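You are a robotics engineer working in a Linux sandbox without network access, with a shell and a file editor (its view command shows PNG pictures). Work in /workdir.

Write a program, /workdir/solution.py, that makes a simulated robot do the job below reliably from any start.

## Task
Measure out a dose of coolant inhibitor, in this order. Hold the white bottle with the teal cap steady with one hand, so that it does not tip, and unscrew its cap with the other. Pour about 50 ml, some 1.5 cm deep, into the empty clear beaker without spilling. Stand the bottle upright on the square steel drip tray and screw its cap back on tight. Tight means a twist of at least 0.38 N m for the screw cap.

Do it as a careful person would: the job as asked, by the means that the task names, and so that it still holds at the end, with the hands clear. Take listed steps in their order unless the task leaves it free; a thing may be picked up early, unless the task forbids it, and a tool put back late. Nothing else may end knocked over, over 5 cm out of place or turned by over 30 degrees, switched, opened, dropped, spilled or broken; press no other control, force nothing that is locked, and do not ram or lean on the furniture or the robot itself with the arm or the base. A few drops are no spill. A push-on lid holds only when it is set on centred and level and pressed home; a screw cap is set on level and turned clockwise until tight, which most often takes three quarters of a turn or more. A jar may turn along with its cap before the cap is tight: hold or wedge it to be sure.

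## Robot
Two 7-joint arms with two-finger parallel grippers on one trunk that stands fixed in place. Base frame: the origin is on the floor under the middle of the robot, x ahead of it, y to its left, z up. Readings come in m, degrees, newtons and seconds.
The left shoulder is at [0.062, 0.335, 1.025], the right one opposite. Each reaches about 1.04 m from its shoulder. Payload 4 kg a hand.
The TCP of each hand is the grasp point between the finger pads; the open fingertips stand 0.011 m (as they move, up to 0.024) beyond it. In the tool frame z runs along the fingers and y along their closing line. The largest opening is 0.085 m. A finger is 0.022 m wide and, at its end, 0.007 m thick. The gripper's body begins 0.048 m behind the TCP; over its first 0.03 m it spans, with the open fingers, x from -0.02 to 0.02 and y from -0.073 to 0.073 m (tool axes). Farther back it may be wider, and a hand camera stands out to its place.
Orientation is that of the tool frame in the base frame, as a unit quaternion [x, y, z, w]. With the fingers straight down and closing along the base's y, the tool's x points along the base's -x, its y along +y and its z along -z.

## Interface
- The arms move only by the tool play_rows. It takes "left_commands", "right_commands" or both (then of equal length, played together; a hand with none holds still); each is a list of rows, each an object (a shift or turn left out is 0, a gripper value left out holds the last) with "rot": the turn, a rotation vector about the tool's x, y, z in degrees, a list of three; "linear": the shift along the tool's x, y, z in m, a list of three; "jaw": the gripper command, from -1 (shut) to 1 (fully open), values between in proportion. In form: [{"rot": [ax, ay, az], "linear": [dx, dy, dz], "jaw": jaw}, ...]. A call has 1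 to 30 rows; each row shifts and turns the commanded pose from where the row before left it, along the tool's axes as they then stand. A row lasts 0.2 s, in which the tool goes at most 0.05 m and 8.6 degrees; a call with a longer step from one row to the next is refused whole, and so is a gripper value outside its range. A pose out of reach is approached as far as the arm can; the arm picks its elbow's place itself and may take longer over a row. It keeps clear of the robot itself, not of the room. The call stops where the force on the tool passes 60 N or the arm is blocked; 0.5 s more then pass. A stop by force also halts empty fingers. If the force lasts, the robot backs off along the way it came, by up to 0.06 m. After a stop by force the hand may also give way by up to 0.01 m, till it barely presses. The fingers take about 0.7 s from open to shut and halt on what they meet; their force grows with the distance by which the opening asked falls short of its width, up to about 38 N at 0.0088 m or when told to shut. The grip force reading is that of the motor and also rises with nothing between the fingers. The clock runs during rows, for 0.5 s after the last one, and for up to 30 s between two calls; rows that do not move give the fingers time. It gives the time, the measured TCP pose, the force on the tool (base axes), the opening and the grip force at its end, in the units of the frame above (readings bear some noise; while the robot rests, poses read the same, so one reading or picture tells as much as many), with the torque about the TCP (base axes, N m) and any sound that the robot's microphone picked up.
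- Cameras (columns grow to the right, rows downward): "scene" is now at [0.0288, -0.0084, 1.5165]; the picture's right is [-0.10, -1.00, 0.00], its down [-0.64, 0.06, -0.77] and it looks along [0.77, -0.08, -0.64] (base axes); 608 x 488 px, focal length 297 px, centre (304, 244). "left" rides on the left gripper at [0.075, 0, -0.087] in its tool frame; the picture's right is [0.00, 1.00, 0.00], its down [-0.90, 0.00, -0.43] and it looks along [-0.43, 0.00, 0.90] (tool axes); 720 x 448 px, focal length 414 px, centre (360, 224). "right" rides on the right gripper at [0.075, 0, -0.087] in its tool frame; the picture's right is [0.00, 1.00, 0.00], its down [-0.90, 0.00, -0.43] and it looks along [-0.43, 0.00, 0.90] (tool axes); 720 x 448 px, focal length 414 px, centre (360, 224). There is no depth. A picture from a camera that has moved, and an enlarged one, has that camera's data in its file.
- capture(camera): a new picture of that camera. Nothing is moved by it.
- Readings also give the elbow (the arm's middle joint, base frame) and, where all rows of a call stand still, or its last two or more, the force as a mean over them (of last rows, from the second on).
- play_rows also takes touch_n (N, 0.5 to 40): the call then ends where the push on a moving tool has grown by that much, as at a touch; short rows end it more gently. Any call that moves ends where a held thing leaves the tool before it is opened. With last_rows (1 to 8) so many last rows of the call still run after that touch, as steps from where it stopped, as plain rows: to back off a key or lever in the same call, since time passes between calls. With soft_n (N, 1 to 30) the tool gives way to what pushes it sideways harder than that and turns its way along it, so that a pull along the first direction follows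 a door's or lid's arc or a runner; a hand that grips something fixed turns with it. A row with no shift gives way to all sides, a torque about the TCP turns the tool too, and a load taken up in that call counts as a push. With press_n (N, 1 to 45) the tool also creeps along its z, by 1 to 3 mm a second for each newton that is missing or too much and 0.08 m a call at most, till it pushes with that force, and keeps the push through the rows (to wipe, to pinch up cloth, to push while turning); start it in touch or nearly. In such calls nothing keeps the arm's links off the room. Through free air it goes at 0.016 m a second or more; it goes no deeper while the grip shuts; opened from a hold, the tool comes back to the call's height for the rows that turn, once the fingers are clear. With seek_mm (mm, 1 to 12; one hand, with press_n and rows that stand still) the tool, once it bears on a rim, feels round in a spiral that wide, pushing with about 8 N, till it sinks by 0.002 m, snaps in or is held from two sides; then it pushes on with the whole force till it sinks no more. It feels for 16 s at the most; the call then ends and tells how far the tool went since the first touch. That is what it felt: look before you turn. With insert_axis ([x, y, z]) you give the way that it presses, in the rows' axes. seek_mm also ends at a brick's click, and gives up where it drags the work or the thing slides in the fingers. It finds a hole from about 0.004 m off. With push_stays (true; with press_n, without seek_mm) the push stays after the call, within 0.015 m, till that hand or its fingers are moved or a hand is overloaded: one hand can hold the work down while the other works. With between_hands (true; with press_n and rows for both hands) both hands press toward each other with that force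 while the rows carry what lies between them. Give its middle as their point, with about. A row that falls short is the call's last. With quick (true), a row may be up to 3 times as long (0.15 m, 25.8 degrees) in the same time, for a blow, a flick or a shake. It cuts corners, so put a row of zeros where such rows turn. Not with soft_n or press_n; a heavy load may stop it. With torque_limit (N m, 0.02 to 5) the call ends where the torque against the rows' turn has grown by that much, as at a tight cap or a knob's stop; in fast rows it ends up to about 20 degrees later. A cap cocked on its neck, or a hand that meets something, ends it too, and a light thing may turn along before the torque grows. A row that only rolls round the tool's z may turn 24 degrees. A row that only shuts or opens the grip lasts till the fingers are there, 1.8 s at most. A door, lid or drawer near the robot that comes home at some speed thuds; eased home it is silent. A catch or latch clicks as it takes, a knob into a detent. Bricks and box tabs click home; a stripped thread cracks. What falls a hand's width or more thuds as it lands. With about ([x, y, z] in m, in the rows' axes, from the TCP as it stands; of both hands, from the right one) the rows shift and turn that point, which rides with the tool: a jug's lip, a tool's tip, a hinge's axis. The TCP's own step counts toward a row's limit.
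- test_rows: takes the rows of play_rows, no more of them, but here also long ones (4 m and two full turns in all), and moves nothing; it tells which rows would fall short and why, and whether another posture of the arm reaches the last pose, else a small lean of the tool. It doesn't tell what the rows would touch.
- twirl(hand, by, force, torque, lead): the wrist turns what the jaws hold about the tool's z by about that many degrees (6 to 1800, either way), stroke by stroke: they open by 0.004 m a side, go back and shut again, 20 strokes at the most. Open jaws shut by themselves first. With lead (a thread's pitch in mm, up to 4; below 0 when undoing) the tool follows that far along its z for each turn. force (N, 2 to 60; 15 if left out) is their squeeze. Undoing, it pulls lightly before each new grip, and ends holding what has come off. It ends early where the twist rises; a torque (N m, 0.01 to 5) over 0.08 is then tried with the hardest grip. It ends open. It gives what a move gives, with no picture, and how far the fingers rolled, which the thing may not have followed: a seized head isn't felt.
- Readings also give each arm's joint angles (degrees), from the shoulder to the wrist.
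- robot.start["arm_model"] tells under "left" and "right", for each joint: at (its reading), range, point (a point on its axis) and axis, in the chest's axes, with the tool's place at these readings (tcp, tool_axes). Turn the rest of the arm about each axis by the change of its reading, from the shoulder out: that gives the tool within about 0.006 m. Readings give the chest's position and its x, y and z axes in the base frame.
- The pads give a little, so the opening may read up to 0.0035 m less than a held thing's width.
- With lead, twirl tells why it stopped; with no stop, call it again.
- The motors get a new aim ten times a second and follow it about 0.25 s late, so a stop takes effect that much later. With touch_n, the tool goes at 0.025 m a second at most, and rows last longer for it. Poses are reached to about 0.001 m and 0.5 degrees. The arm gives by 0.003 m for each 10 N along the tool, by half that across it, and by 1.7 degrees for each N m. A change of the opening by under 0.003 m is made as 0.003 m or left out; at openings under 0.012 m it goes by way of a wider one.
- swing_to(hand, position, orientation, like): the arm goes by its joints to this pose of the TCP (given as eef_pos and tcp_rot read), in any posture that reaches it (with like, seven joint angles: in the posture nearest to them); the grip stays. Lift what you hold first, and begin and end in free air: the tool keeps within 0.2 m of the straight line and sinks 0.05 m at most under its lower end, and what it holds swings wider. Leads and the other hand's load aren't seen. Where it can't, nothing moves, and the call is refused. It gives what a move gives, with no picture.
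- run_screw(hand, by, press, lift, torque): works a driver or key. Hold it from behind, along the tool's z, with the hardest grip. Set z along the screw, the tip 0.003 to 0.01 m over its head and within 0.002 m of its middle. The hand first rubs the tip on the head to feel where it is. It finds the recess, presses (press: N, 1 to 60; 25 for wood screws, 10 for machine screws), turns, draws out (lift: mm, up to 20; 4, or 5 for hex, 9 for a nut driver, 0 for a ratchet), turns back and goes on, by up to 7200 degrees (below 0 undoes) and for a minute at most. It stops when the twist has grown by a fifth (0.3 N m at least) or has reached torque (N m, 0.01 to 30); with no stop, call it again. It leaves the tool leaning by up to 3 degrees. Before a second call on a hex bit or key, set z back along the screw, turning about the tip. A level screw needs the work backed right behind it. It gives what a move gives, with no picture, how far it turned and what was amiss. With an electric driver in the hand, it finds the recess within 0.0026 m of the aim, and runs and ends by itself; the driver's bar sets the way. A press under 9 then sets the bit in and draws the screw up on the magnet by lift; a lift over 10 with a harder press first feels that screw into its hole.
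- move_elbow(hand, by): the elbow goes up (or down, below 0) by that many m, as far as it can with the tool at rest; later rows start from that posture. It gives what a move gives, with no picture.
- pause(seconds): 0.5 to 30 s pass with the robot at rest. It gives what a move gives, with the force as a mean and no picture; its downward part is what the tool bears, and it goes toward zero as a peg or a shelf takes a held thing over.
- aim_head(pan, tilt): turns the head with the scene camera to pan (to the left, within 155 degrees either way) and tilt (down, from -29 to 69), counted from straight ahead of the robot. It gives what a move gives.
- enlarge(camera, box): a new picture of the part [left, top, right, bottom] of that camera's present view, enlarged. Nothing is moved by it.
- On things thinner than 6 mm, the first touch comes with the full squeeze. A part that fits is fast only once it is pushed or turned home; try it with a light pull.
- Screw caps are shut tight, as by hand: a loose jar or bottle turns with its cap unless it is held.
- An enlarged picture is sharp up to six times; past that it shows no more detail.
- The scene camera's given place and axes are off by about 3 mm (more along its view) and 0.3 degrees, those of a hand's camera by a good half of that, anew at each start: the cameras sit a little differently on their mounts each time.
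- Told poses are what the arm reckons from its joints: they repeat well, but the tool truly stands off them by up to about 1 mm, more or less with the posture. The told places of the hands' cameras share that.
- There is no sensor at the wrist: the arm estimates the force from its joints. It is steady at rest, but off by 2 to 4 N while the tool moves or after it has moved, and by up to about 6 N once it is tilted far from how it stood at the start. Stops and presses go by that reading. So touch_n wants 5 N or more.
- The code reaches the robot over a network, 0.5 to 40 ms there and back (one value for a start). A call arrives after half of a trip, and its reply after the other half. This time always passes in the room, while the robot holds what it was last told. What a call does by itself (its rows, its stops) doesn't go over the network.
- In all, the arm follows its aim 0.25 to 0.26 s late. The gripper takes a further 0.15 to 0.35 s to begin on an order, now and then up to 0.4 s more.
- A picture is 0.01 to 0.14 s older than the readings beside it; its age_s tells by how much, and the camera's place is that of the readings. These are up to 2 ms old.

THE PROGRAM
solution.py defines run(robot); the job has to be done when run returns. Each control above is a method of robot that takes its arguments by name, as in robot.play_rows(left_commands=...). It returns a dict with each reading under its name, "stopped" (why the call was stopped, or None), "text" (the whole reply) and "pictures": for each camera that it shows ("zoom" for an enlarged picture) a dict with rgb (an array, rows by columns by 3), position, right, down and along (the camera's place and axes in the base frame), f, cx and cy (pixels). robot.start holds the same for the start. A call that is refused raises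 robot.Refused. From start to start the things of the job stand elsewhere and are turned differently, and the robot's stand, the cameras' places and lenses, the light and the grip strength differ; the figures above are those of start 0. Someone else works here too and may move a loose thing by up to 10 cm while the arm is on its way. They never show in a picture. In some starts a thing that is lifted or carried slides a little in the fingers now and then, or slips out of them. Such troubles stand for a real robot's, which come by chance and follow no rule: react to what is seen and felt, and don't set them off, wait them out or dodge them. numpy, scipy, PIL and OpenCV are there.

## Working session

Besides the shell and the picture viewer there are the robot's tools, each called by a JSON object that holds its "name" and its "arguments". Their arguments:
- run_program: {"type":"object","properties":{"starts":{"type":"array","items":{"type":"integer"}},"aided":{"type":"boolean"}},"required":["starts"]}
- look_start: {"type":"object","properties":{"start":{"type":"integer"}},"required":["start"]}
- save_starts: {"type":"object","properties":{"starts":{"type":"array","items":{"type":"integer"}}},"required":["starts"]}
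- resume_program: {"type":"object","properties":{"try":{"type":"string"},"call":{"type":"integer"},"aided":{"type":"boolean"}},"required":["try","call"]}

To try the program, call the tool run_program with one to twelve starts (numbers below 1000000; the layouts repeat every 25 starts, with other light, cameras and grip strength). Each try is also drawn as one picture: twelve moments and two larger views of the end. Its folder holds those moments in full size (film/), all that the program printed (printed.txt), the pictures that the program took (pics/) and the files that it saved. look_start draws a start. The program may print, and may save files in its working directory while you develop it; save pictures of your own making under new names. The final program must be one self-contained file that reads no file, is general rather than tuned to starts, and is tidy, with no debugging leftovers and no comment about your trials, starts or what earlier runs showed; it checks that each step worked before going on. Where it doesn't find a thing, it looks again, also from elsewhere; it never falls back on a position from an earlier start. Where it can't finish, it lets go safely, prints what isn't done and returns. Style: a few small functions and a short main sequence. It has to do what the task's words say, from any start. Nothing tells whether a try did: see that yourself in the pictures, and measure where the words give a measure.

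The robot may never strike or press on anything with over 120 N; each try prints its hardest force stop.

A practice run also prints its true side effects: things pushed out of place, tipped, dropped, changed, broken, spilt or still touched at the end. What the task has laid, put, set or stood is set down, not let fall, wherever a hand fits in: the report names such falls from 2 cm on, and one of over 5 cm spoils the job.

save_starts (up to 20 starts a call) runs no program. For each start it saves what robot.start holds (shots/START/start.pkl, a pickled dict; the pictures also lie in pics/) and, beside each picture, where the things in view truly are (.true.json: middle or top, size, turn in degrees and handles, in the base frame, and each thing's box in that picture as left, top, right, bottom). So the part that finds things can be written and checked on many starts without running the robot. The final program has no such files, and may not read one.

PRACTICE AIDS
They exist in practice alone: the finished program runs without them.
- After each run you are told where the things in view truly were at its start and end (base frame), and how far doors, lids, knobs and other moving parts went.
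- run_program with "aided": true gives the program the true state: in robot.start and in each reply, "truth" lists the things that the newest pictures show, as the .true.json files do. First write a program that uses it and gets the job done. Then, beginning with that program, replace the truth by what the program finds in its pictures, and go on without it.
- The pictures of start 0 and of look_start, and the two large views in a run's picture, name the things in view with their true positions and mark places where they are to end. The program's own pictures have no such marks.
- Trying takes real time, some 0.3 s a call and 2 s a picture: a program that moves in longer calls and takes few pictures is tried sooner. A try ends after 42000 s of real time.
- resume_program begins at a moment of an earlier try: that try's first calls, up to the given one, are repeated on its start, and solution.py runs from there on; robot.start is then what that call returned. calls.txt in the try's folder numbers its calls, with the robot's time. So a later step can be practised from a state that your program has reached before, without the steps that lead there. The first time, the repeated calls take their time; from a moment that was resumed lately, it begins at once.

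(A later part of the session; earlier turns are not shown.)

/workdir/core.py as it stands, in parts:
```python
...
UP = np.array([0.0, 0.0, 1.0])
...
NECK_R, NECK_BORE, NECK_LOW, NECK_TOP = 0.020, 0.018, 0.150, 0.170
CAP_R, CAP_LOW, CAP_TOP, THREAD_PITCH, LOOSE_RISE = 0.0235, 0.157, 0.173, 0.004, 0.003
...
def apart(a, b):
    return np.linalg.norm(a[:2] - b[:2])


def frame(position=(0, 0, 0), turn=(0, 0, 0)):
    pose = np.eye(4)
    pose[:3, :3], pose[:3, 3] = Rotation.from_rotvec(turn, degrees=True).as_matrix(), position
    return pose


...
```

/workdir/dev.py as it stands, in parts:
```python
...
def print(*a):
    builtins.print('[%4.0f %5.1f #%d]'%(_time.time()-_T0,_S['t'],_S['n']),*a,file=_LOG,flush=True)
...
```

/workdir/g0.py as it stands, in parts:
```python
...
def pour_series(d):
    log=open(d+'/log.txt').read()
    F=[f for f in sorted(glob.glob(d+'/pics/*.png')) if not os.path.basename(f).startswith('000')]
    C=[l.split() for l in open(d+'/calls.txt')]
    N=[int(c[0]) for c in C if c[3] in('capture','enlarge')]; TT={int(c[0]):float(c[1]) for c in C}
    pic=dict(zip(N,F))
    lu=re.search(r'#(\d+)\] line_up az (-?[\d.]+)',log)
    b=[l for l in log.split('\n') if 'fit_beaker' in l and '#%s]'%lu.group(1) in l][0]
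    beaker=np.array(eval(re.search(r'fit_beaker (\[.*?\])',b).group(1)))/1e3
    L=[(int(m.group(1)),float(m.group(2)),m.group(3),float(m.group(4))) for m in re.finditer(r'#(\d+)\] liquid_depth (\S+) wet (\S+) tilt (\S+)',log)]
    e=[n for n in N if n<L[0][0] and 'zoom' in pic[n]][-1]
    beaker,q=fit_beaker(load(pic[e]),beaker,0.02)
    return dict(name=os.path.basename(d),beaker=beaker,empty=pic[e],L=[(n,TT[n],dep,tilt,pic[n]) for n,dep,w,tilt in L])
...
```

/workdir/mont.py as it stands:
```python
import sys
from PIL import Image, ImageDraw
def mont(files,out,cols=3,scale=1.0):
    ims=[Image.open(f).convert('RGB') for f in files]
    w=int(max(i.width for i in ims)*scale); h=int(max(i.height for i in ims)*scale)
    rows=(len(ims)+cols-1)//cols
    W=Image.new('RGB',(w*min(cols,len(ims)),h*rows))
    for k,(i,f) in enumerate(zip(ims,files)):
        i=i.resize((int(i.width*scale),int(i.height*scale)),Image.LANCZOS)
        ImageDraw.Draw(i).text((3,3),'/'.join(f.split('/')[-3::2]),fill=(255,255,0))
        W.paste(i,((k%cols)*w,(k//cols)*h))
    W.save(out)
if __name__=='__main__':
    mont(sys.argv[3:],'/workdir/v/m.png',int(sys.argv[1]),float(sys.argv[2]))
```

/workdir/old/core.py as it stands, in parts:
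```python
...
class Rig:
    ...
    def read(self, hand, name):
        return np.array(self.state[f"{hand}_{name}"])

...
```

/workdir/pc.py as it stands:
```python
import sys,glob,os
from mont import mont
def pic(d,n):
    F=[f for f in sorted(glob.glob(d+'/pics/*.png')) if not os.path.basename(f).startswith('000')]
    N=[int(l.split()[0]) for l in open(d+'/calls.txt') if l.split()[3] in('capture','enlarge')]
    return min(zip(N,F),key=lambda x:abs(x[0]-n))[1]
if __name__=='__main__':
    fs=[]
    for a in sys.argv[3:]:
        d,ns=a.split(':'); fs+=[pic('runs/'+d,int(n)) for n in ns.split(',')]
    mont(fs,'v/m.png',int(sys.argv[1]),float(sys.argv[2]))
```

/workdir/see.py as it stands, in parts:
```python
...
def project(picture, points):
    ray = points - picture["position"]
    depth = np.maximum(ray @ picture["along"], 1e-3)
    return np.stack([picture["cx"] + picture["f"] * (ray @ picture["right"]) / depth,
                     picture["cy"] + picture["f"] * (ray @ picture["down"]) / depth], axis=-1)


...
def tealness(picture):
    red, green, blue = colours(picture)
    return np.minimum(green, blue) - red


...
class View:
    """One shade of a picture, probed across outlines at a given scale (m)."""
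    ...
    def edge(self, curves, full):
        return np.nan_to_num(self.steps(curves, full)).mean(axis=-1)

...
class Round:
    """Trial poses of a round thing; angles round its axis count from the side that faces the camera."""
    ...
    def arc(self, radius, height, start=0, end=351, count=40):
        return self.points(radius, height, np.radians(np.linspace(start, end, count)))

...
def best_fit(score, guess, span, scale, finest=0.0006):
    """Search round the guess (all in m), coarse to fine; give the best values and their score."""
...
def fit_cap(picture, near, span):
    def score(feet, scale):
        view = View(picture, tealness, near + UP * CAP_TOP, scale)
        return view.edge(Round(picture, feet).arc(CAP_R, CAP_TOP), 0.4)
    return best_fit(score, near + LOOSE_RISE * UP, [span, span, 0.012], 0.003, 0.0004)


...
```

```bash
cd /workdir && sed -n '/== unscrew/,/== pour/p' runs/022_start65/log.txt | cut -c1-170; sed -n '/== unscrew/,/== pour/p' runs/022_start74/log.txt | cut -c1-170;  sed -n '/== screw the/,$p' runs/022_start74/log.txt | cut -c1-170 | head -14; sed -n '/== pour/,/way_in/p' runs/022_start67/log.txt | cut -c1-170
```

```text
[  99  47.5 #41] == unscrew the cap
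[  99  47.5 #42] stroke_ends [-75.  21.]
[ 112  53.3 #45] fit_cap [671.0, 33.0, 856.0] q0.61 moved [1.0, 3.3, -3.9] err [-1.5, 0.8, -3.9]
[ 119  56.6 #47] fit_cap [671.0, 33.0, 859.0] q0.82 moved [1.4, 3.6, -1.3] err [-1.1, 1.0, -1.3]
[ 119  56.6 #47] sight_cap [670.8, 32.7, 860.0] camerr [-1.6, -0.1, 2.1]
[ 136  62.9 #51] twist l [670.5, 33.3, 862.2] az21.0 F[0.4, 0.8, -0.4] T[0.05, 0.06, -0.23] w0.0460 q[36, 40, -4, 58, 31, 68, -68] | R F[3.9, 0.7, 0.7] T[0.09, -0.09, 0.7
          cap-b [0.0, 0.0, 1.0] yaw 47.0/-49.0 tilt 0/0 bz 0.86
[ 159  72.4 #56] twist l [670.3, 33.0, 862.4] az21.4 F[-1.7, 1.0, -1.0] T[0.05, -0.09, -0.25] w0.0468 q[35, 41, -4, 57, 30, 69, -67] | R F[4.9, 0.8, -0.3] T[0.0, -0.07, 0
          cap-b [0.0, 0.0, 3.0] yaw 142.0/-49.0 tilt 1/1 bz 0.86
[ 180  82.0 #61] twist l [671.5, 31.9, 864.6] az21.5 F[1.2, -0.5, 0.9] T[0.04, 0.11, -0.08] w0.0468 q[36, 40, -4, 58, 30, 68, -68] | R F[1.9, 0.8, -0.2] T[0.27, -0.11, 0.
          cap-b [0.0, 0.0, 4.0] yaw -122.0/-49.0 tilt 1/0 bz 0.86
[ 186  85.0 #63] pull_cap True
[ 190  86.2 #65] fit_cap [615.0, 11.0, 899.0] q0.81 moved [0.1, 0.9, 3.4] err [-0.4, 0.4, 3.7]
[ 190  86.2 #65] fit_neck [672.0, 33.0, 860.0] q0.95 moved [0.9, 0.8, 0.0] err [-0.3, 0.5, 0.0]
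[ 199  90.8 #66] == pour the dose
[ 100  48.0 #41] == unscrew the cap
[ 101  48.0 #42] stroke_ends [-75.  21.]
[ 113  53.8 #45] fit_cap [672.0, 31.0, 870.0] q0.43 moved [1.9, 0.7, 10.0] err [-2.1, -2.4, 10.0]
[ 122  57.2 #47] fit_cap [674.0, 34.0, 858.0] q0.88 moved [4.1, 4.0, -2.0] err [0.2, 1.0, -2.0]
[ 122  57.2 #47] sight_cap [674.6, 31.3, 860.0] camerr [-0.3, -0.3, -4.8]
[ 138  63.5 #51] twist l [675.7, 32.6, 860.6] az21.5 F[5.1, 2.7, 0.8] T[-0.23, 0.49, -0.17] w0.0463 q[37, 41, -1, 57, 28, 68, -66] | R F[-1.5, -5.8, 2.0] T[0.05, 0.07, 0.
          cap-b [0.0, -1.0, 2.0] yaw -87.0/177.0 tilt 0/0 bz 0.86
[ 161  73.2 #56] twist l [675.1, 32.6, 862.3] az21.3 F[2.2, 2.8, 0.0] T[-0.21, 0.52, -0.06] w0.0468 q[37, 41, 0, 56, 27, 68, -65] | R F[2.0, -5.4, 3.1] T[-0.07, 0.19, 0.7
          cap-b [1.0, 0.0, 3.0] yaw 10.0/177.0 tilt 0/0 bz 0.86
[ 183  82.6 #61] twist l [675.9, 33.2, 863.4] az21.6 F[3.4, -0.2, 1.5] T[-0.07, 0.62, 0.11] w0.0463 q[37, 41, 0, 57, 28, 68, -66] | R F[-0.7, -5.1, 1.5] T[-0.08, 0.01, 0.
          cap-b [0.0, 0.0, 4.0] yaw 106.0/177.0 tilt 1/0 bz 0.86
[ 191  85.9 #63] pull_cap True
[ 194  87.2 #65] fit_cap [619.0, 11.0, 889.0] q0.79 moved [0.4, 0.3, -5.2] err [0.6, 0.6, -5.6]
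[ 194  87.2 #65] fit_neck [673.0, 32.0, 860.0] q0.58 moved [-1.1, 1.0, 0.0] err [-0.5, 0.3, 0.0]
[ 205  91.9 #66] == pour the dose
[1538 166.8 #196] == screw the cap on tight
[1539 166.8 #197] stroke_ends [-54.  42.]
[1552 172.1 #200] fit_cap [684.0, 223.0, 902.0] q0.83 moved [0.6, 0.4, 0.6] err [0.0, 1.4, -4.8]
[1552 172.1 #200] fit_neck [733.0, 268.0, 867.0] q0.73 moved [3.1, 4.1, 0.0] err [-0.3, -0.1, -1.0]
[1562 177.0 #202]    ! play_rows stopped in row 9 (left hand): the force on the tool changed by as much as was asked; the commanded pose now li []
[1565 178.2 #203]    ! play_rows stopped in row 4 (left hand): the force on the tool changed by as much as was asked; the commanded pose now li []
[1565 178.2 #203] lower left dz 5.9
[1582 184.9 #204]    ! play_rows stopped in row 5 (left hand): it sank and bears again, or is held from two sides; the commanded pose is now th []
[1583 184.9 #205] feel_cap_on True [0.8, 2.3, -4.0] cap-b [1.0, 1.0, 4.0] yaw 125.0/-175.0 tilt 1/1 bz 0.868
[1589 187.2 #208] fit_cap [735.0, 271.0, 866.0] q0.92 moved [2.2, 3.2, -1.3] err [-0.2, 1.1, -5.3]
[1589 187.2 #209] seat_cap l [732.8, 267.4, 902.0] az41.8 F[3.2, 0.5, 0.6] T[-0.18, 0.33, 0.14] w0.0680 q[23, 39, 14, 53, 16, 71, -58] | R F[-0.7, -4.8, 2.0] T[-0.08, 0.0
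          cap-b [1.0, 1.0, 4.0] yaw 125.0/-175.0 tilt 1/1 bz 0.868
[1612 195.9 #213] twist l [733.2, 268.5, 869.5] az-54.1 F[2.0, 1.4, 2.9] T[-0.34, 0.15, -0.33] w0.0463 q[-21, 44, -34, 56, -2, 66, 54] | R F[0.3, -6.3, 2.5] T[0.2, 0.14, 
          cap-b [0.0, 0.0, 2.0] yaw 29.0/-175.0 tilt 1/0 bz 0.868
[ 158  71.5 #46] == pour the dose
[ 173  77.3 #51]    ! play_rows stopped in row 7 (right hand): the held thing left the tool; the commanded pose is now the measured one []
[ 181  81.0 #52]    ! play_rows stopped in row 16 (right hand): the force on the tool changed by as much as was asked; the commanded pose now  []
[ 184  82.3 #53]    ! play_rows stopped in row 4 (right hand): the force on the tool changed by as much as was asked; the commanded pose now l []
[ 184  82.3 #53] lower right dz 115.7
[ 191  85.3 #56] fit_beaker [565.0, -317.0, 860.0] q-0.01 moved [-37.3, -55.3, 0.0] err [-39.5, -55.4, 0.0]
[ 206  92.0 #59] fit_beaker [602.0, -262.0, 860.0] q0.84 moved  err [-2.2, -0.1, 0.0]
[ 207  92.0 #60] fit_bottle [624.0, 209.0, 860.0] q0.88 moved [2.6, 14.0, 0.0] err [-0.0, 3.2, 0.0]
[ 208  92.0 #61] way_in 60
```

```bash
cd /workdir && python pc.py 3 0.7 022_start65:42,44,62,212 022_start74:43,45,65 022_start67:50,55
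```

```text
(no output)
```

View /workdir/v/m.png

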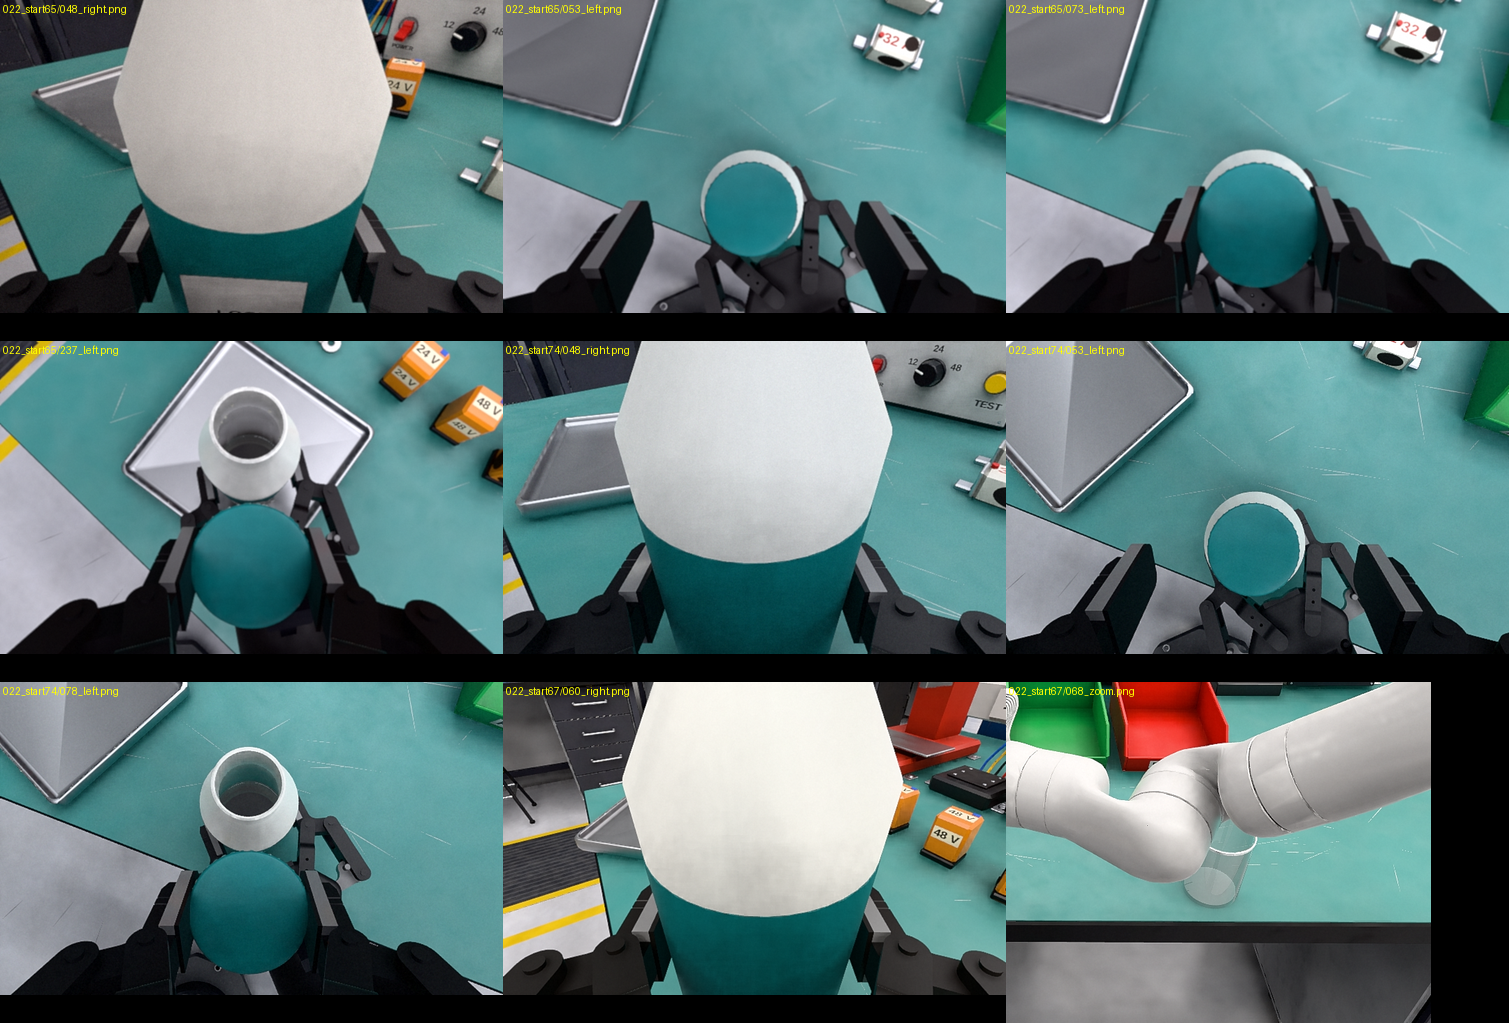

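```bash
cd /workdir && cat > c5.py <<'E'
import json,sys
from PIL import Image, ImageDraw
exec(open('core.py').read()+open('see.py').read())
def load(f):
    p=json.load(open(f[:-4]+'.json')); p={k:(np.array(v) if isinstance(v,list) else v) for k,v in p.items()}; p['rgb']=np.array(Image.open(f).convert('RGB')); return p
ims=[]
for f,near in (('runs/022_start74/pics/053_left.png',[.670,.030,.86]),('runs/022_start65/pics/053_left.png',[.670,.030,.86])):
    p=load(f); near=np.array(near); b,q=fit_cap(p,near,.012); print(b,q,p['position'])
    for z in np.arange(-.008,.016,.002):
        def score(feet, scale):
            return View(p, tealness, near + UP * CAP_TOP, scale).edge(Round(p, feet).arc(CAP_R, CAP_TOP), 0.4)
        bb,qq=best_fit(score,near+z*UP,[.012,.012,0],.002,.0004); print(np.round(bb*1e3,1),round(qq,2))
    t=tealness(p); im=Image.fromarray(np.clip(t*130,0,255).astype('uint8')).convert('RGB').resize((1440,896)); d=ImageDraw.Draw(im)
    for x,y in project(p,Round(p,b[None]).arc(CAP_R,CAP_TOP)[0])*2: d.ellipse([x-2,y-2,x+2,y+2],fill='red')
    ims.append(im.crop((480,380,980,880)))
o=Image.new('RGB',(1000,500)); o.paste(ims[0],(0,0)); o.paste(ims[1],(500,0)); o.save('v/m.png')
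E
python c5.py; grep -h -B2 sight_cap runs/0{14,16,17,20,21,22}_*/log.txt | grep fit_cap | sed -E 's/.* q([-0-9.]+) .*err (.*)/\1 \2/' | paste - - | sort | head -20
```

```text
[0.67253125 0.0305625  0.8688125 ] 0.43052178621292114 [0.6863 0.0359 1.1803]
[671.8  33.2 852. ] 0.55
[671.8  33.  854. ] 0.6
[671.2  32.8 856. ] 0.65
[671.1  32.4 858. ] 0.78
[671.4  32.6 860. ] 0.72
[671.6  32.2 862. ] 0.46
[671.8  31.5 864. ] 0.36
[672.6  31.  866. ] 0.38
[672.8  30.9 868. ] 0.41
[671.9  30.6 870. ] 0.43
[673.2  30.2 872. ] 0.43
[673.7  30.  874. ] 0.4
[0.67046875 0.03271875 0.8560625 ] 0.6101790070533752 [0.6856 0.0357 1.1796]
[670.9  32.9 852. ] 0.57
[670.9  32.8 854. ] 0.6
[670.5  32.8 856. ] 0.61
[670.1  32.4 858. ] 0.68
[670.2  32.4 860. ] 0.67
[670.4  32.2 862. ] 0.52
[670.7  31.4 864. ] 0.46
[671.5  30.6 866. ] 0.47
[671.9  30.5 868. ] 0.51
[672.4  30.7 870. ] 0.47
[673.   30.5 872. ] 0.42
[673.2  30.  874. ] 0.38
0.43 [-2.1, -2.4, 10.0]	0.88 [0.2, 1.0, -2.0]
0.61 [-1.5, 0.8, -3.9]	0.82 [-1.1, 1.0, -1.3]
0.66 [0.3, -0.3, -4.7]	0.87 [0.0, -1.8, -2.3]
0.67 [-2.0, 0.4, -0.3]	0.82 [-0.9, 0.4, -1.1]
0.71 [-1.7, -1.7, 3.5]	0.83 [-2.6, 1.2, 1.3]
0.72 [-0.1, -0.9, 1.7]	0.84 [-0.6, -0.1, -0.1]
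0.72 [-0.9, 0.2, -0.2]	0.87 [0.2, -0.6, -0.3]
0.72 [-2.0, 0.2, 2.9]	0.87 [-0.1, 0.6, 2.4]
0.72 [0.2, -0.8, 2.3]	0.88 [-0.9, -1.8, 1.8]
0.73 [-0.3, -0.8, -2.4]	0.86 [-0.8, -0.1, -2.8]
0.75 [-2.2, -1.1, -2.1]	0.80 [-0.9, 1.3, -3.1]
0.75 [0.1, 1.1, 2.5]	0.87 [1.3, -0.2, 1.8]
0.77 [-1.4, -1.8, -0.7]	0.83 [-0.7, 0.8, -2.0]
0.77 [1.2, -0.8, 2.4]	0.87 [-1.2, -2.6, 1.6]
0.78 [-0.3, -3.1, 2.3]	0.84 [-2.3, 0.4, 0.8]
0.78 [0.8, 0.2, -0.9]	0.86 [-0.7, -0.0, -3.2]
0.79 [-0.1, -1.5, 0.8]	0.88 [0.6, -1.5, 0.7]
0.80 [0.4, -1.0, 0.6]	0.86 [-0.1, -1.8, -1.7]
0.81 [-0.6, 1.4, -1.4]	0.87 [1.8, -0.2, -2.0]
0.81 [-1.2, 0.6, -1.7]	0.82 [1.1, -0.1, -2.4]
```

View /workdir/v/m.png

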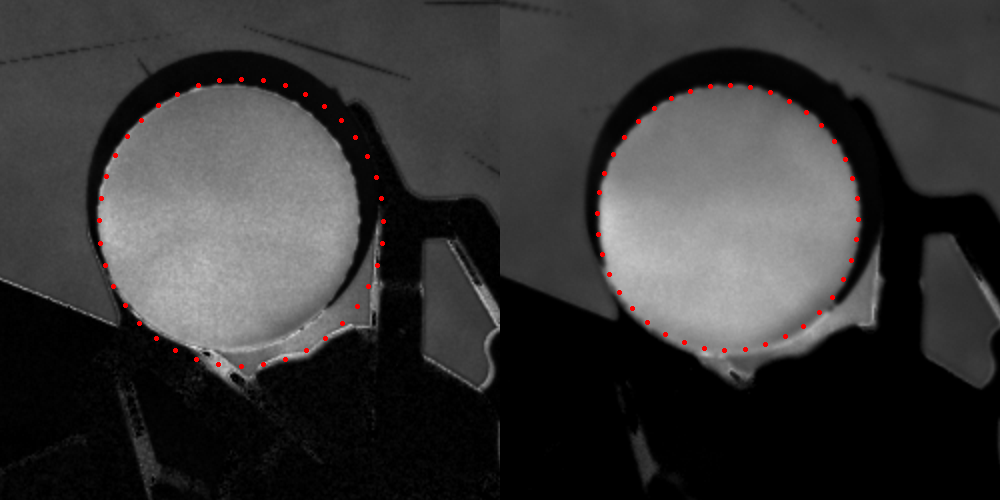

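```bash
cd /workdir && cat > c6.py <<'E'
import json,sys,glob,re,os,time
from PIL import Image
exec(open('core.py').read()+open('see.py').read())
def load(f):
    p=json.load(open(f[:-4]+'.json')); p={k:(np.array(v) if isinstance(v,list) else v) for k,v in p.items()}; p['rgb']=np.array(Image.open(f).convert('RGB')); return p
def fit(picture,near,span,s0):
    def score(feet, scale):
        view = View(picture, tealness, near + UP * CAP_TOP, scale)
        return view.edge(Round(picture, feet).arc(CAP_R, CAP_TOP), 0.4)
    return best_fit(score, near + LOOSE_RISE * UP, [span, span, 0.012], s0, 0.0004)
rng=np.random.default_rng(0); res=[]
for d in sorted(glob.glob('runs/02[02]_*')):
    F=[f for f in sorted(glob.glob(d+'/pics/*.png')) if not os.path.basename(f).startswith('000')]
    N=[int(l.split()[0]) for l in open(d+'/calls.txt') if l.split()[3] in('capture','enlarge')]
    P=dict(zip(N,F)); k=0
    for l in open(d+'/log.txt'):
        m=re.search(r'#(\d+)\] fit_cap (\[.*?\]) q(\S+) moved (\[.*?\]) err (\[.*?\])',l)
        if not m or k>=5: continue
        true=(np.array(eval(m.group(2)))-eval(m.group(5)))/1e3
        p=load(P[int(m.group(1))]); near=true+rng.uniform(-.004,.004,3)
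        t=time.time(); r=[fit(p,near,.012,s) for s in(.003,.0015,.001)]
        res.append([k]+[v for b,q in r for v in((b-true)[2]*1e3,q)]); k+=1
        if max(x[1] for x in r)-min(x[1] for x in r)>.04: print(d,k,np.round(res[-1],2),round(time.time()-t,2))
res=np.array(res); np.save('c6.npy',res)
for k in range(5): R=res[res[:,0]==k]; print(k,len(R),R[:,1:].mean(0).round(2),R[:,1:].std(0).round(2),R[:,2::2].min(0).round(2))
E
python c6.py
```

```text
runs/022_start74 1 [ 0.   -1.48  0.78 -4.95  0.6  -1.57  0.78] 0.22
0 22 [0.69 0.81 0.58 0.81 0.73 0.81] [2.23 0.06 2.53 0.07 2.25 0.06] [0.69 0.6  0.69]
1 22 [-0.19  0.86 -0.19  0.86 -0.17  0.86] [2.31 0.03 2.31 0.03 2.28 0.03] [0.8 0.8 0.8]
2 22 [0.91 0.82 0.91 0.82 0.92 0.82] [2.13 0.02 2.13 0.02 2.13 0.02] [0.78 0.78 0.78]
3 22 [1.43 0.84 1.43 0.84 1.42 0.84] [2.21 0.03 2.21 0.03 2.22 0.03] [0.77 0.77 0.77]
4 22 [0.97 0.89 0.97 0.89 0.99 0.89] [2.25 0.04 2.25 0.04 2.25 0.04] [0.78 0.78 0.78]
```

```bash
cd /workdir && python - <<'E'
import numpy as np
r=np.load('c6.npy'); z=r[:,5].reshape(-1,5)
print(z.round(1))
for name,c in (('mean',z[:,:2].mean(1)),('second',z[:,1]),('held',z[:,2])):
    print(name,(z[:,2:]-c[:,None]).mean(0).round(2),(z[:,2:]-c[:,None]).std(0).round(2),np.abs(z[:,2:]-c[:,None]).max(0).round(1))
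E
grep -h "feel_cap_on" runs/0{19,20,21,22}_*/log.txt | sed -E 's/.*feel_cap_on //; s/yaw \S+//' | awk '{print}' | grep -v "True .*tilt [01]/" | head -50; grep -h "lower left" runs/0{20,21,22}_*/log.txt | awk '{print $NF}' | sort -n | tr '\n' ' '
```

```text
[[-2.8 -2.7 -1.2 -3.  -2.6]
 [ 2.6  0.5  3.4  3.4  2.4]
 [ 0.2  0.6  0.5  1.9  0. ]
 [-0.3 -1.9 -0.9  3.9 -1.1]
 [ 1.5  1.6  0.9  2.9  1.9]
 [ 5.2  4.6  5.3  5.1  5.1]
 [ 2.   2.5  2.2  2.3  3.3]
 [-1.2 -3.  -0.3 -0.3 -0.8]
 [-1.1 -0.4 -0.9 -0.8 -0.5]
 [-2.2 -2.5 -1.2 -1.  -0.6]
 [ 3.3  2.4  3.5  3.1  3.8]
 [ 1.9  0.9  0.5  2.   2.2]
 [ 2.1  1.5  2.8  1.9  2.5]
 [-1.1 -1.6  0.8  1.2  1.2]
 [ 1.1  0.7  1.6  2.4  1.8]
 [-2.1 -3.3 -1.1 -1.5 -1.8]
 [ 0.  -2.8  0.1  2.   0.5]
 [ 2.8  1.5  2.8  1.8  2.4]
 [-0.7 -2.9 -2.5 -1.8 -1.8]
 [ 5.5  3.5  5.3  5.7  5.7]
 [ 0.9 -1.  -0.3  0.6 -0. ]
 [-1.6 -2.  -1.2 -0.6 -1.6]]
mean [0.63 1.14 0.7 ] [0.85 1.26 0.7 ] [2.2 5.  2.6]
second [1.09 1.59 1.16] [1.06 1.5  0.93] [2.9 5.7 3.3]
held [0.   0.5  0.07] [0.   1.3  0.71] [0.  4.8 1.7]
False [-2.8, 0.9, 6.3] cap-b [-1.0, 2.0, 10.0]  tilt 5/1 bz 0.86
True [5.4, 0.8, 3.4] cap-b [0.0, 0.0, 5.0]  tilt 4/0 bz 0.86
False [1.4, -0.8, 6.5] cap-b [-3.0, 0.0, 9.0]  tilt 10/0 bz 0.86
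False [3.1, 0.9, 10.2] cap-b [3.0, 1.0, 10.0]  tilt 11/0 bz 0.86
True [2.3, -5.1, -0.1] cap-b [-1.0, -1.0, 5.0]  tilt 7/0 bz 0.86
True [7.9, -0.0, 2.5] cap-b [1.0, 0.0, 5.0]  tilt 5/1 bz 0.86
False [-3.7, -2.0, 6.8] cap-b [-4.0, -3.0, 11.0]  tilt 10/0 bz 0.86
False [4.7, -3.3, 8.4] cap-b [2.0, 2.0, 11.0]  tilt 9/0 bz 0.86
False [3.0, 3.9, 3.8] cap-b [0.0, 1.0, 5.0]  tilt 5/0 bz 0.86
False [0.6, 0.0, 9.8] cap-b [-1.0, -1.0, 13.0]  tilt 5/1 bz 0.86
True [2.6, 1.9, -0.3] cap-b [2.0, 2.0, 3.0]  tilt 2/2 bz 0.859
False [6.0, -0.0, 9.6] cap-b [4.0, 2.0, 11.0]  tilt 10/1 bz 0.86
True [3.7, 2.8, 0.0] cap-b [3.0, 2.0, 3.0]  tilt 2/2 bz 0.859
False [5.5, 0.9, 3.6] cap-b [1.0, -1.0, 5.0]  tilt 4/1 bz 0.86
True [1.1, -0.2, 1.8] cap-b [0.0, 0.0, 5.0]  tilt 5/0 bz 0.86
False [9.3, 0.7, 11.6] cap-b [4.0, 4.0, 12.0]  tilt 9/1 bz 0.86
True [4.4, 1.2, 2.1] cap-b [0.0, 0.0, 4.0]  tilt 3/0 bz 0.86
False [0.1, -1.6, 7.2] cap-b [-3.0, -1.0, 11.0]  tilt 10/0 bz 0.86
True [4.5, 2.5, 3.5] cap-b [0.0, 0.0, 5.0]  tilt 7/0 bz 0.868
True [-1.3, -2.1, 1.3] cap-b [0.0, 0.0, 5.0]  tilt 5/0 bz 0.868
False [2.7, 4.2, 4.4] cap-b [1.0, 1.0, 3.0]  tilt 1/1 bz 0.868
False [-2.0, 2.2, 4.4] cap-b [0.0, 0.0, 9.0]  tilt 5/0 bz 0.868
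True [4.6, 1.2, 2.8] cap-b [1.0, 0.0, 5.0]  tilt 5/0 bz 0.868
True [0.2, -1.0, 2.7] cap-b [1.0, 0.0, 4.0]  tilt 3/0 bz 0.868
False [6.6, -3.3, 6.6] cap-b [3.0, -1.0, 6.0]  tilt 10/1 bz 0.868
False [-3.6, -0.4, 4.8] cap-b [0.0, 1.0, 4.0]  tilt 1/1 bz 0.868
False [3.0, -0.1, 5.0] cap-b [0.0, 1.0, 4.0]  tilt 1/1 bz 0.868
False [-2.1, 0.6, 5.4] cap-b [1.0, 2.0, 3.0]  tilt 1/1 bz 0.868
False [-2.8, -0.5, 4.9] cap-b [0.0, 1.0, 4.0]  tilt 1/1 bz 0.868
False [2.0, 2.8, 5.6] cap-b [2.0, 3.0, 3.0]  tilt 2/2 bz 0.868
False [-2.4, 2.4, 14.3] cap-b [4.0, 9.0, 13.0]  tilt 1/1 bz 0.868
False [-1.7, 0.1, 5.2] cap-b [-1.0, 0.0, 4.0]  tilt 1/1 bz 0.868
False [-2.0, -3.0, 5.1] cap-b [-1.0, -2.0, 3.0]  tilt 1/1 bz 0.868
False [-2.7, 1.1, 5.0] cap-b [-1.0, 1.0, 3.0]  tilt 1/1 bz 0.868
False [-0.4, -1.0, 4.3] cap-b [0.0, 0.0, 3.0]  tilt 0/0 bz 0.868
False [5.1, 0.7, 3.4] cap-b [0.0, 0.0, 4.0]  tilt 1/0 bz 0.868
-0.2 0.1 0.6 0.8 1.0 1.1 1.2 1.2 1.2 1.3 1.3 1.5 1.7 1.8 1.9 2.0 2.1 2.1 2.5 2.7 2.7 3.0 3.2 4.3 4.6 4.6 4.9 4.9 5.0 5.9 6.5 7.6 10.4 10.4 10.9 11.6 11.7 12.2 12.4 12.8 12.9 13.4 14.3 14.6 14.6 14.7 14.7 14.9 15.2 15.5 16.3 16.3 16.9 16.9 16.9 17.2 17.2 17.4 17.4 17.4 17.5 17.5 17.5 17.5 17.6 17.6 17.7 17.8 17.8 17.9 18.0 18.1 19.0 19.4 19.9 
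```

```bash
cd /workdir && cat > c7.py <<'E'
import json,sys,glob,re,os,time
from PIL import Image, ImageDraw
exec(open('core.py').read()+open('see.py').read())
def load(f):
    p=json.load(open(f[:-4]+'.json')); p={k:(np.array(v) if isinstance(v,list) else v) for k,v in p.items()}; p['rgb']=np.array(Image.open(f).convert('RGB')); return p
def fit(picture,near,span,s0,zs=0):
    def score(feet, scale):
        view = View(picture, whiteness, near + UP * NECK_TOP, scale)
        return view.edge(Round(picture, feet).arc(NECK_BORE, NECK_TOP, 351, 0), 0.3)
    return best_fit(score, near, [span, span, zs], s0)
rng=np.random.default_rng(0); res=[]; ims=[]
for d in sorted(glob.glob('runs/02[012]_*')):
    F=[f for f in sorted(glob.glob(d+'/pics/*.png')) if not os.path.basename(f).startswith('000')]
    N=[int(l.split()[0]) for l in open(d+'/calls.txt') if l.split()[3] in('capture','enlarge')]
    P=dict(zip(N,F)); ce=np.zeros(3)
    for l in open(d+'/log.txt'):
        m=re.search(r'camerr (\[.*?\])',l)
        if m: ce=np.array(eval(m.group(1)))/1e3
        m=re.search(r'#(\d+)\] fit_neck (\[.*?\]) q(\S+) moved (\[.*?\]) err (\[.*?\])',l)
        if not m: continue
        seen=np.array(eval(m.group(2)))/1e3; true=seen-np.array(eval(m.group(5)))/1e3; near=seen-np.array(eval(m.group(4)))/1e3
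        p=load(P[int(m.group(1))]); y=p['right']; z=.9*p['along']-.43*p['down']; p['position']=p['position']-np.c_[np.cross(y,z),y,z]@ce
        r=[fit(p,near,.012,s) for s in(.002,.001)]
        row=[v for b,q in r for v in(apart(b,true)*1e3,q)]+[apart(near,true)*1e3]; res.append(row)
        if max(row[0],row[2])>2.5 or (d.endswith('65') and m.group(1)=='295'):
            print(d,m.group(1),np.round(row,2)); im=Image.fromarray(p['rgb']).resize((2160,1344)); dr=ImageDraw.Draw(im)
            for b,c in((seen,'red'),(r[1][0],'blue')):
                for x,y in project(p,Round(p,b[None]).arc(NECK_BORE,NECK_TOP)[0])*3: dr.ellipse([x-2,y-2,x+2,y+2],fill=c)
            ims.append(im.crop((830,100,1330,700)))
res=np.array(res); print(len(res),res.mean(0).round(2),res.max(0).round(2),res.min(0).round(2))
o=Image.new('RGB',(500*len(ims),600))
for i,im in enumerate(ims): o.paste(im,(500*i,0))
o.save('v/m.png')
E
python c7.py; sed -n 47,55p runs/022_start67/calls.txt | cut -c1-260
```

```text
runs/021_start17 115 [3.19 0.94 3.19 0.94 6.53]
runs/021_start57 68 [2.93 0.97 2.93 0.97 1.42]
runs/022_start65 212 [2.6  0.87 2.6  0.87 6.36]
runs/022_start65 295 [8.61 0.87 4.48 0.2  9.08]
81 [1.32 0.94 1.27 0.93 2.51] [8.61 0.98 4.48 0.98 9.08] [0.19 0.59 0.19 0.2  0.14]
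47 73.3 s play_rows
48 73.3 s capture
49 75.0 s play_rows
50 75.0 s capture
51 77.3 s play_rows
52 81.0 s play_rows
53 82.3 s play_rows
54 83.8 s play_rows
55 85.3 s play_rows
```

View /workdir/v/m.png

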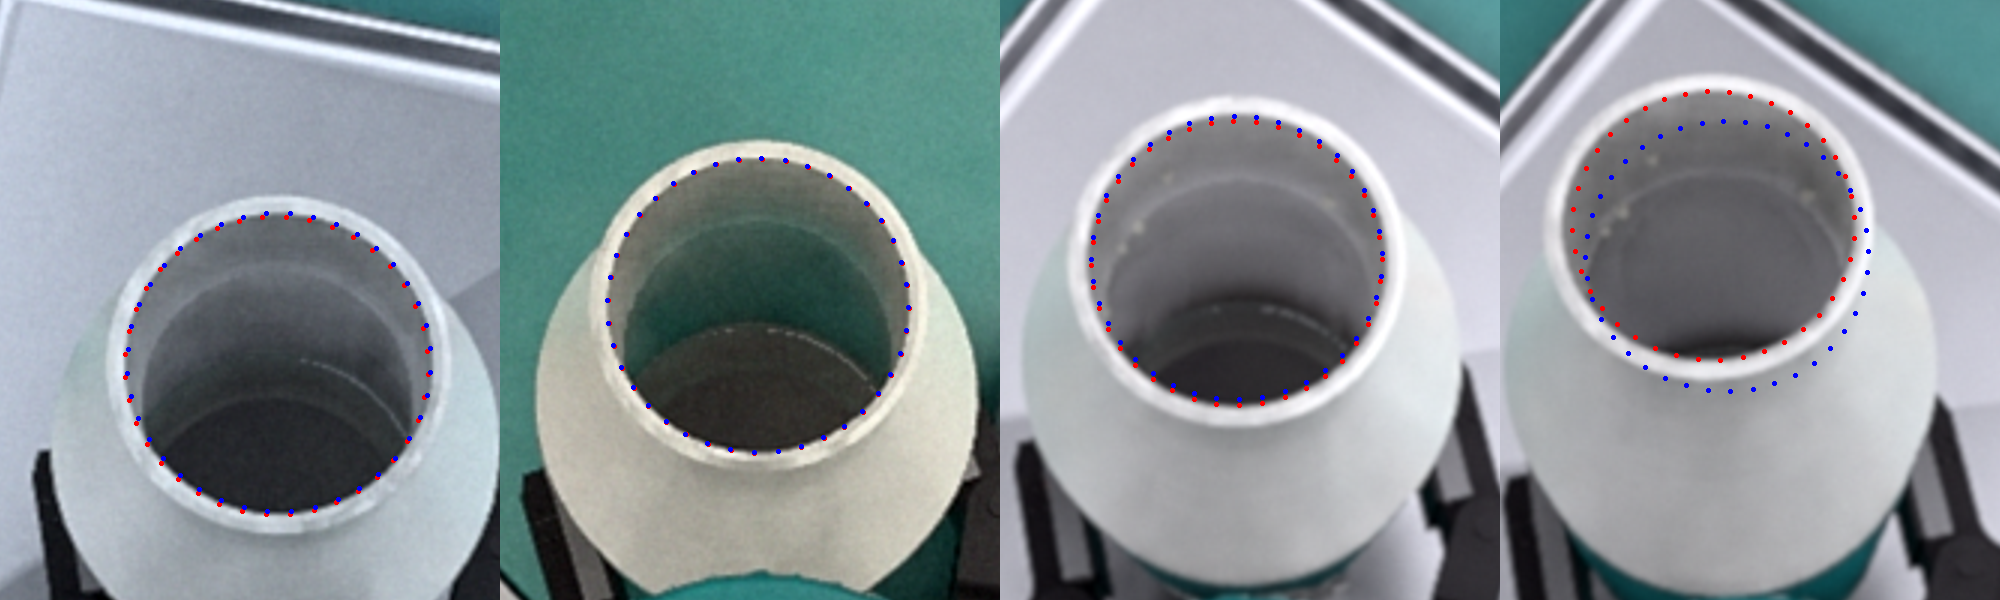

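```bash
cd /workdir && python - <<'E'
import glob,re,os,json,numpy as np
rows=[]
for d in sorted(glob.glob('runs/02[012]_*')):
    F=[f for f in sorted(glob.glob(d+'/pics/*.png')) if not os.path.basename(f).startswith('000')]
    N=[int(l.split()[0]) for l in open(d+'/calls.txt') if l.split()[3] in('capture','enlarge')]
    P=dict(zip(N,F)); after=False
    for l in open(d+'/log.txt'):
        if 'stroke_ends' in l: after=True
        if 'sight_cap' in l: after=False
        m=re.search(r'#(\d+)\] fit_neck (\[.*?\]) q(\S+) moved (\[.*?\]) err (\[.*?\])',l)
        if m:
            j=json.load(open(P[int(m.group(1))][:-4]+'.json')); e=eval(m.group(5))
            rows.append((after,j.get('age_s'),d[5:],m.group(1),e)); after=False
for r in sorted(rows,key=lambda r:(r[0],r[1] or 0)):
    if r[0] or r[2]=='022_start65': print(r)
print(j)
E
```

```text
(False, 0.112, '022_start65', '244', [0.7, 0.9, -1.0])
(False, 0.112, '022_start65', '311', [-0.4, -0.1, -1.0])
(False, 0.114, '022_start65', '65', [-0.3, 0.5, 0.0])
(False, 0.115, '022_start65', '327', [0.8, 0.9, -1.0])
(False, 0.118, '022_start65', '276', [0.6, 0.8, -1.0])
(False, 0.122, '022_start65', '260', [1.2, 1.7, -1.0])
(False, 0.123, '022_start65', '228', [-0.1, 0.6, -1.0])
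(False, 0.127, '022_start65', '359', [0.7, -0.1, -1.0])
(False, 0.132, '022_start65', '343', [-0.4, 0.3, -1.0])
(True, 0.019, '020_start59', '175', [0.8, 0.7, -1.0])
(True, 0.019, '022_start71', '177', [0.4, 1.4, -1.0])
(True, 0.02, '020_start58', '174', [1.2, -0.7, -1.0])
(True, 0.02, '020_start63', '195', [0.4, 0.2, -1.0])
(True, 0.021, '021_start14', '122', [0.8, -0.3, -1.0])
(True, 0.022, '020_start57', '67', [0.9, 0.7, 0.0])
(True, 0.028, '021_start57', '111', [1.6, 1.4, -1.0])
(True, 0.029, '022_start64', '255', [0.5, -0.4, -1.0])
(True, 0.03, '020_start62', '178', [0.2, 1.5, -1.0])
(True, 0.03, '021_start21', '143', [0.4, 0.5, -1.0])
(True, 0.03, '022_start74', '200', [-0.3, -0.1, -1.0])
(True, 0.036, '022_start72', '222', [0.2, -0.7, -1.0])
(True, 0.037, '022_start69', '150', [0.1, -0.2, -1.0])
(True, 0.038, '020_start55', '167', [0.0, 0.1, -1.0])
(True, 0.04, '022_start67', '182', [0.7, 0.2, -1.0])
(True, 0.041, '020_start54', '161', [-0.7, -0.8, -1.0])
(True, 0.041, '021_start17', '99', [0.9, 1.2, -1.0])
(True, 0.042, '021_start7', '112', [0.9, 1.1, -1.0])
(True, 0.043, '020_start52', '149', [1.2, 0.8, -1.0])
(True, 0.043, '020_start56', '172', [1.2, -1.8, -1.0])
(True, 0.043, '021_start8', '119', [0.8, 0.5, -1.0])
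(True, 0.045, '021_start20', '102', [0.1, 0.8, -1.0])
(True, 0.05, '021_start3', '119', [-1.3, 0.0, -1.0])
(True, 0.052, '021_start12', '111', [0.8, 0.3, -1.0])
(True, 0.087, '021_start11', '118', [0.3, 0.1, -1.0])
(True, 0.087, '022_start66', '147', [1.2, 0.6, -1.0])
(True, 0.094, '020_start60', '166', [-0.3, -0.1, -1.0])
(True, 0.105, '021_start24', '118', [0.7, 0.1, -1.0])
(True, 0.108, '022_start68', '206', [0.9, 2.6, -1.0])
(True, 0.11, '020_start50', '208', [0.3, 0.4, -1.0])
(True, 0.117, '020_start61', '175', [0.2, 0.4, -1.0])
(True, 0.123, '022_start65', '212', [1.4, 1.3, -1.0])
(True, 0.127, '022_start65', '295', [5.6, 6.4, -1.0])
(True, 0.129, '021_start16', '96', [-1.0, -1.3, -1.0])
(True, 0.133, '022_start70', '148', [1.6, 0.5, -1.0])
{'position': [0.6973, 0.2339, 1.1925], 'right': [0.6597, -0.7515, -0.0034], 'down': [-0.7495, -0.6576, -0.0766], 'along': [0.0553, 0.0531, -0.9971], 'f': 414.5, 'cx': 360.0, 'cy': 224.0, 'age_s': 0.03}
```

```bash
cd /workdir && python - <<'E'
from pc import pic
import json
for n in (276,295,311):
    f=pic('runs/022_start65',n); print(f,json.load(open(f[:-4]+'.json')))
for l in open('runs/022_start65/truth.jsonl'):
    r=json.loads(l)
    if r['n'] in(276,295,311): print(r['n'],[(t['name'],t['centre'],t['tilt']) for t in r['truth'] if 'centre' in t and t['name'][0] in 'is'])
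E
python pc.py 3 0.7 022_start65:276,295,311
```

```text
runs/022_start65/pics/308_left.png {'position': [0.7144, 0.2434, 1.1845], 'right': [0.687, -0.7267, 0.0046], 'down': [-0.7216, -0.6828, -0.1146], 'along': [0.0863, 0.0754, -0.9934], 'f': 414.5, 'cx': 360.0, 'cy': 224.0, 'age_s': 0.118}
runs/022_start65/pics/329_left.png {'position': [0.7134, 0.2416, 1.1856], 'right': [0.6853, -0.7282, 0.0082], 'down': [-0.7207, -0.6798, -0.1354], 'along': [0.1041, 0.087, -0.9907], 'f': 414.5, 'cx': 360.0, 'cy': 224.0, 'age_s': 0.127}
runs/022_start65/pics/347_left.png {'position': [0.7124, 0.2409, 1.186], 'right': [0.6899, -0.7239, 0.0071], 'down': [-0.7161, -0.6839, -0.1399], 'along': [0.1061, 0.0913, -0.9902], 'f': 414.5, 'cx': 360.0, 'cy': 224.0, 'age_s': 0.112}
276 [('inhibitor bottle', [0.752, 0.282, 0.953], 0), ('screw cap', [0.706, 0.234, 1.064], 0)]
295 [('inhibitor bottle', [0.753, 0.283, 0.955], 4), ('screw cap', [0.707, 0.234, 1.064], 1)]
311 [('inhibitor bottle', [0.752, 0.282, 0.954], 1), ('screw cap', [0.707, 0.234, 1.065], 1)]
```

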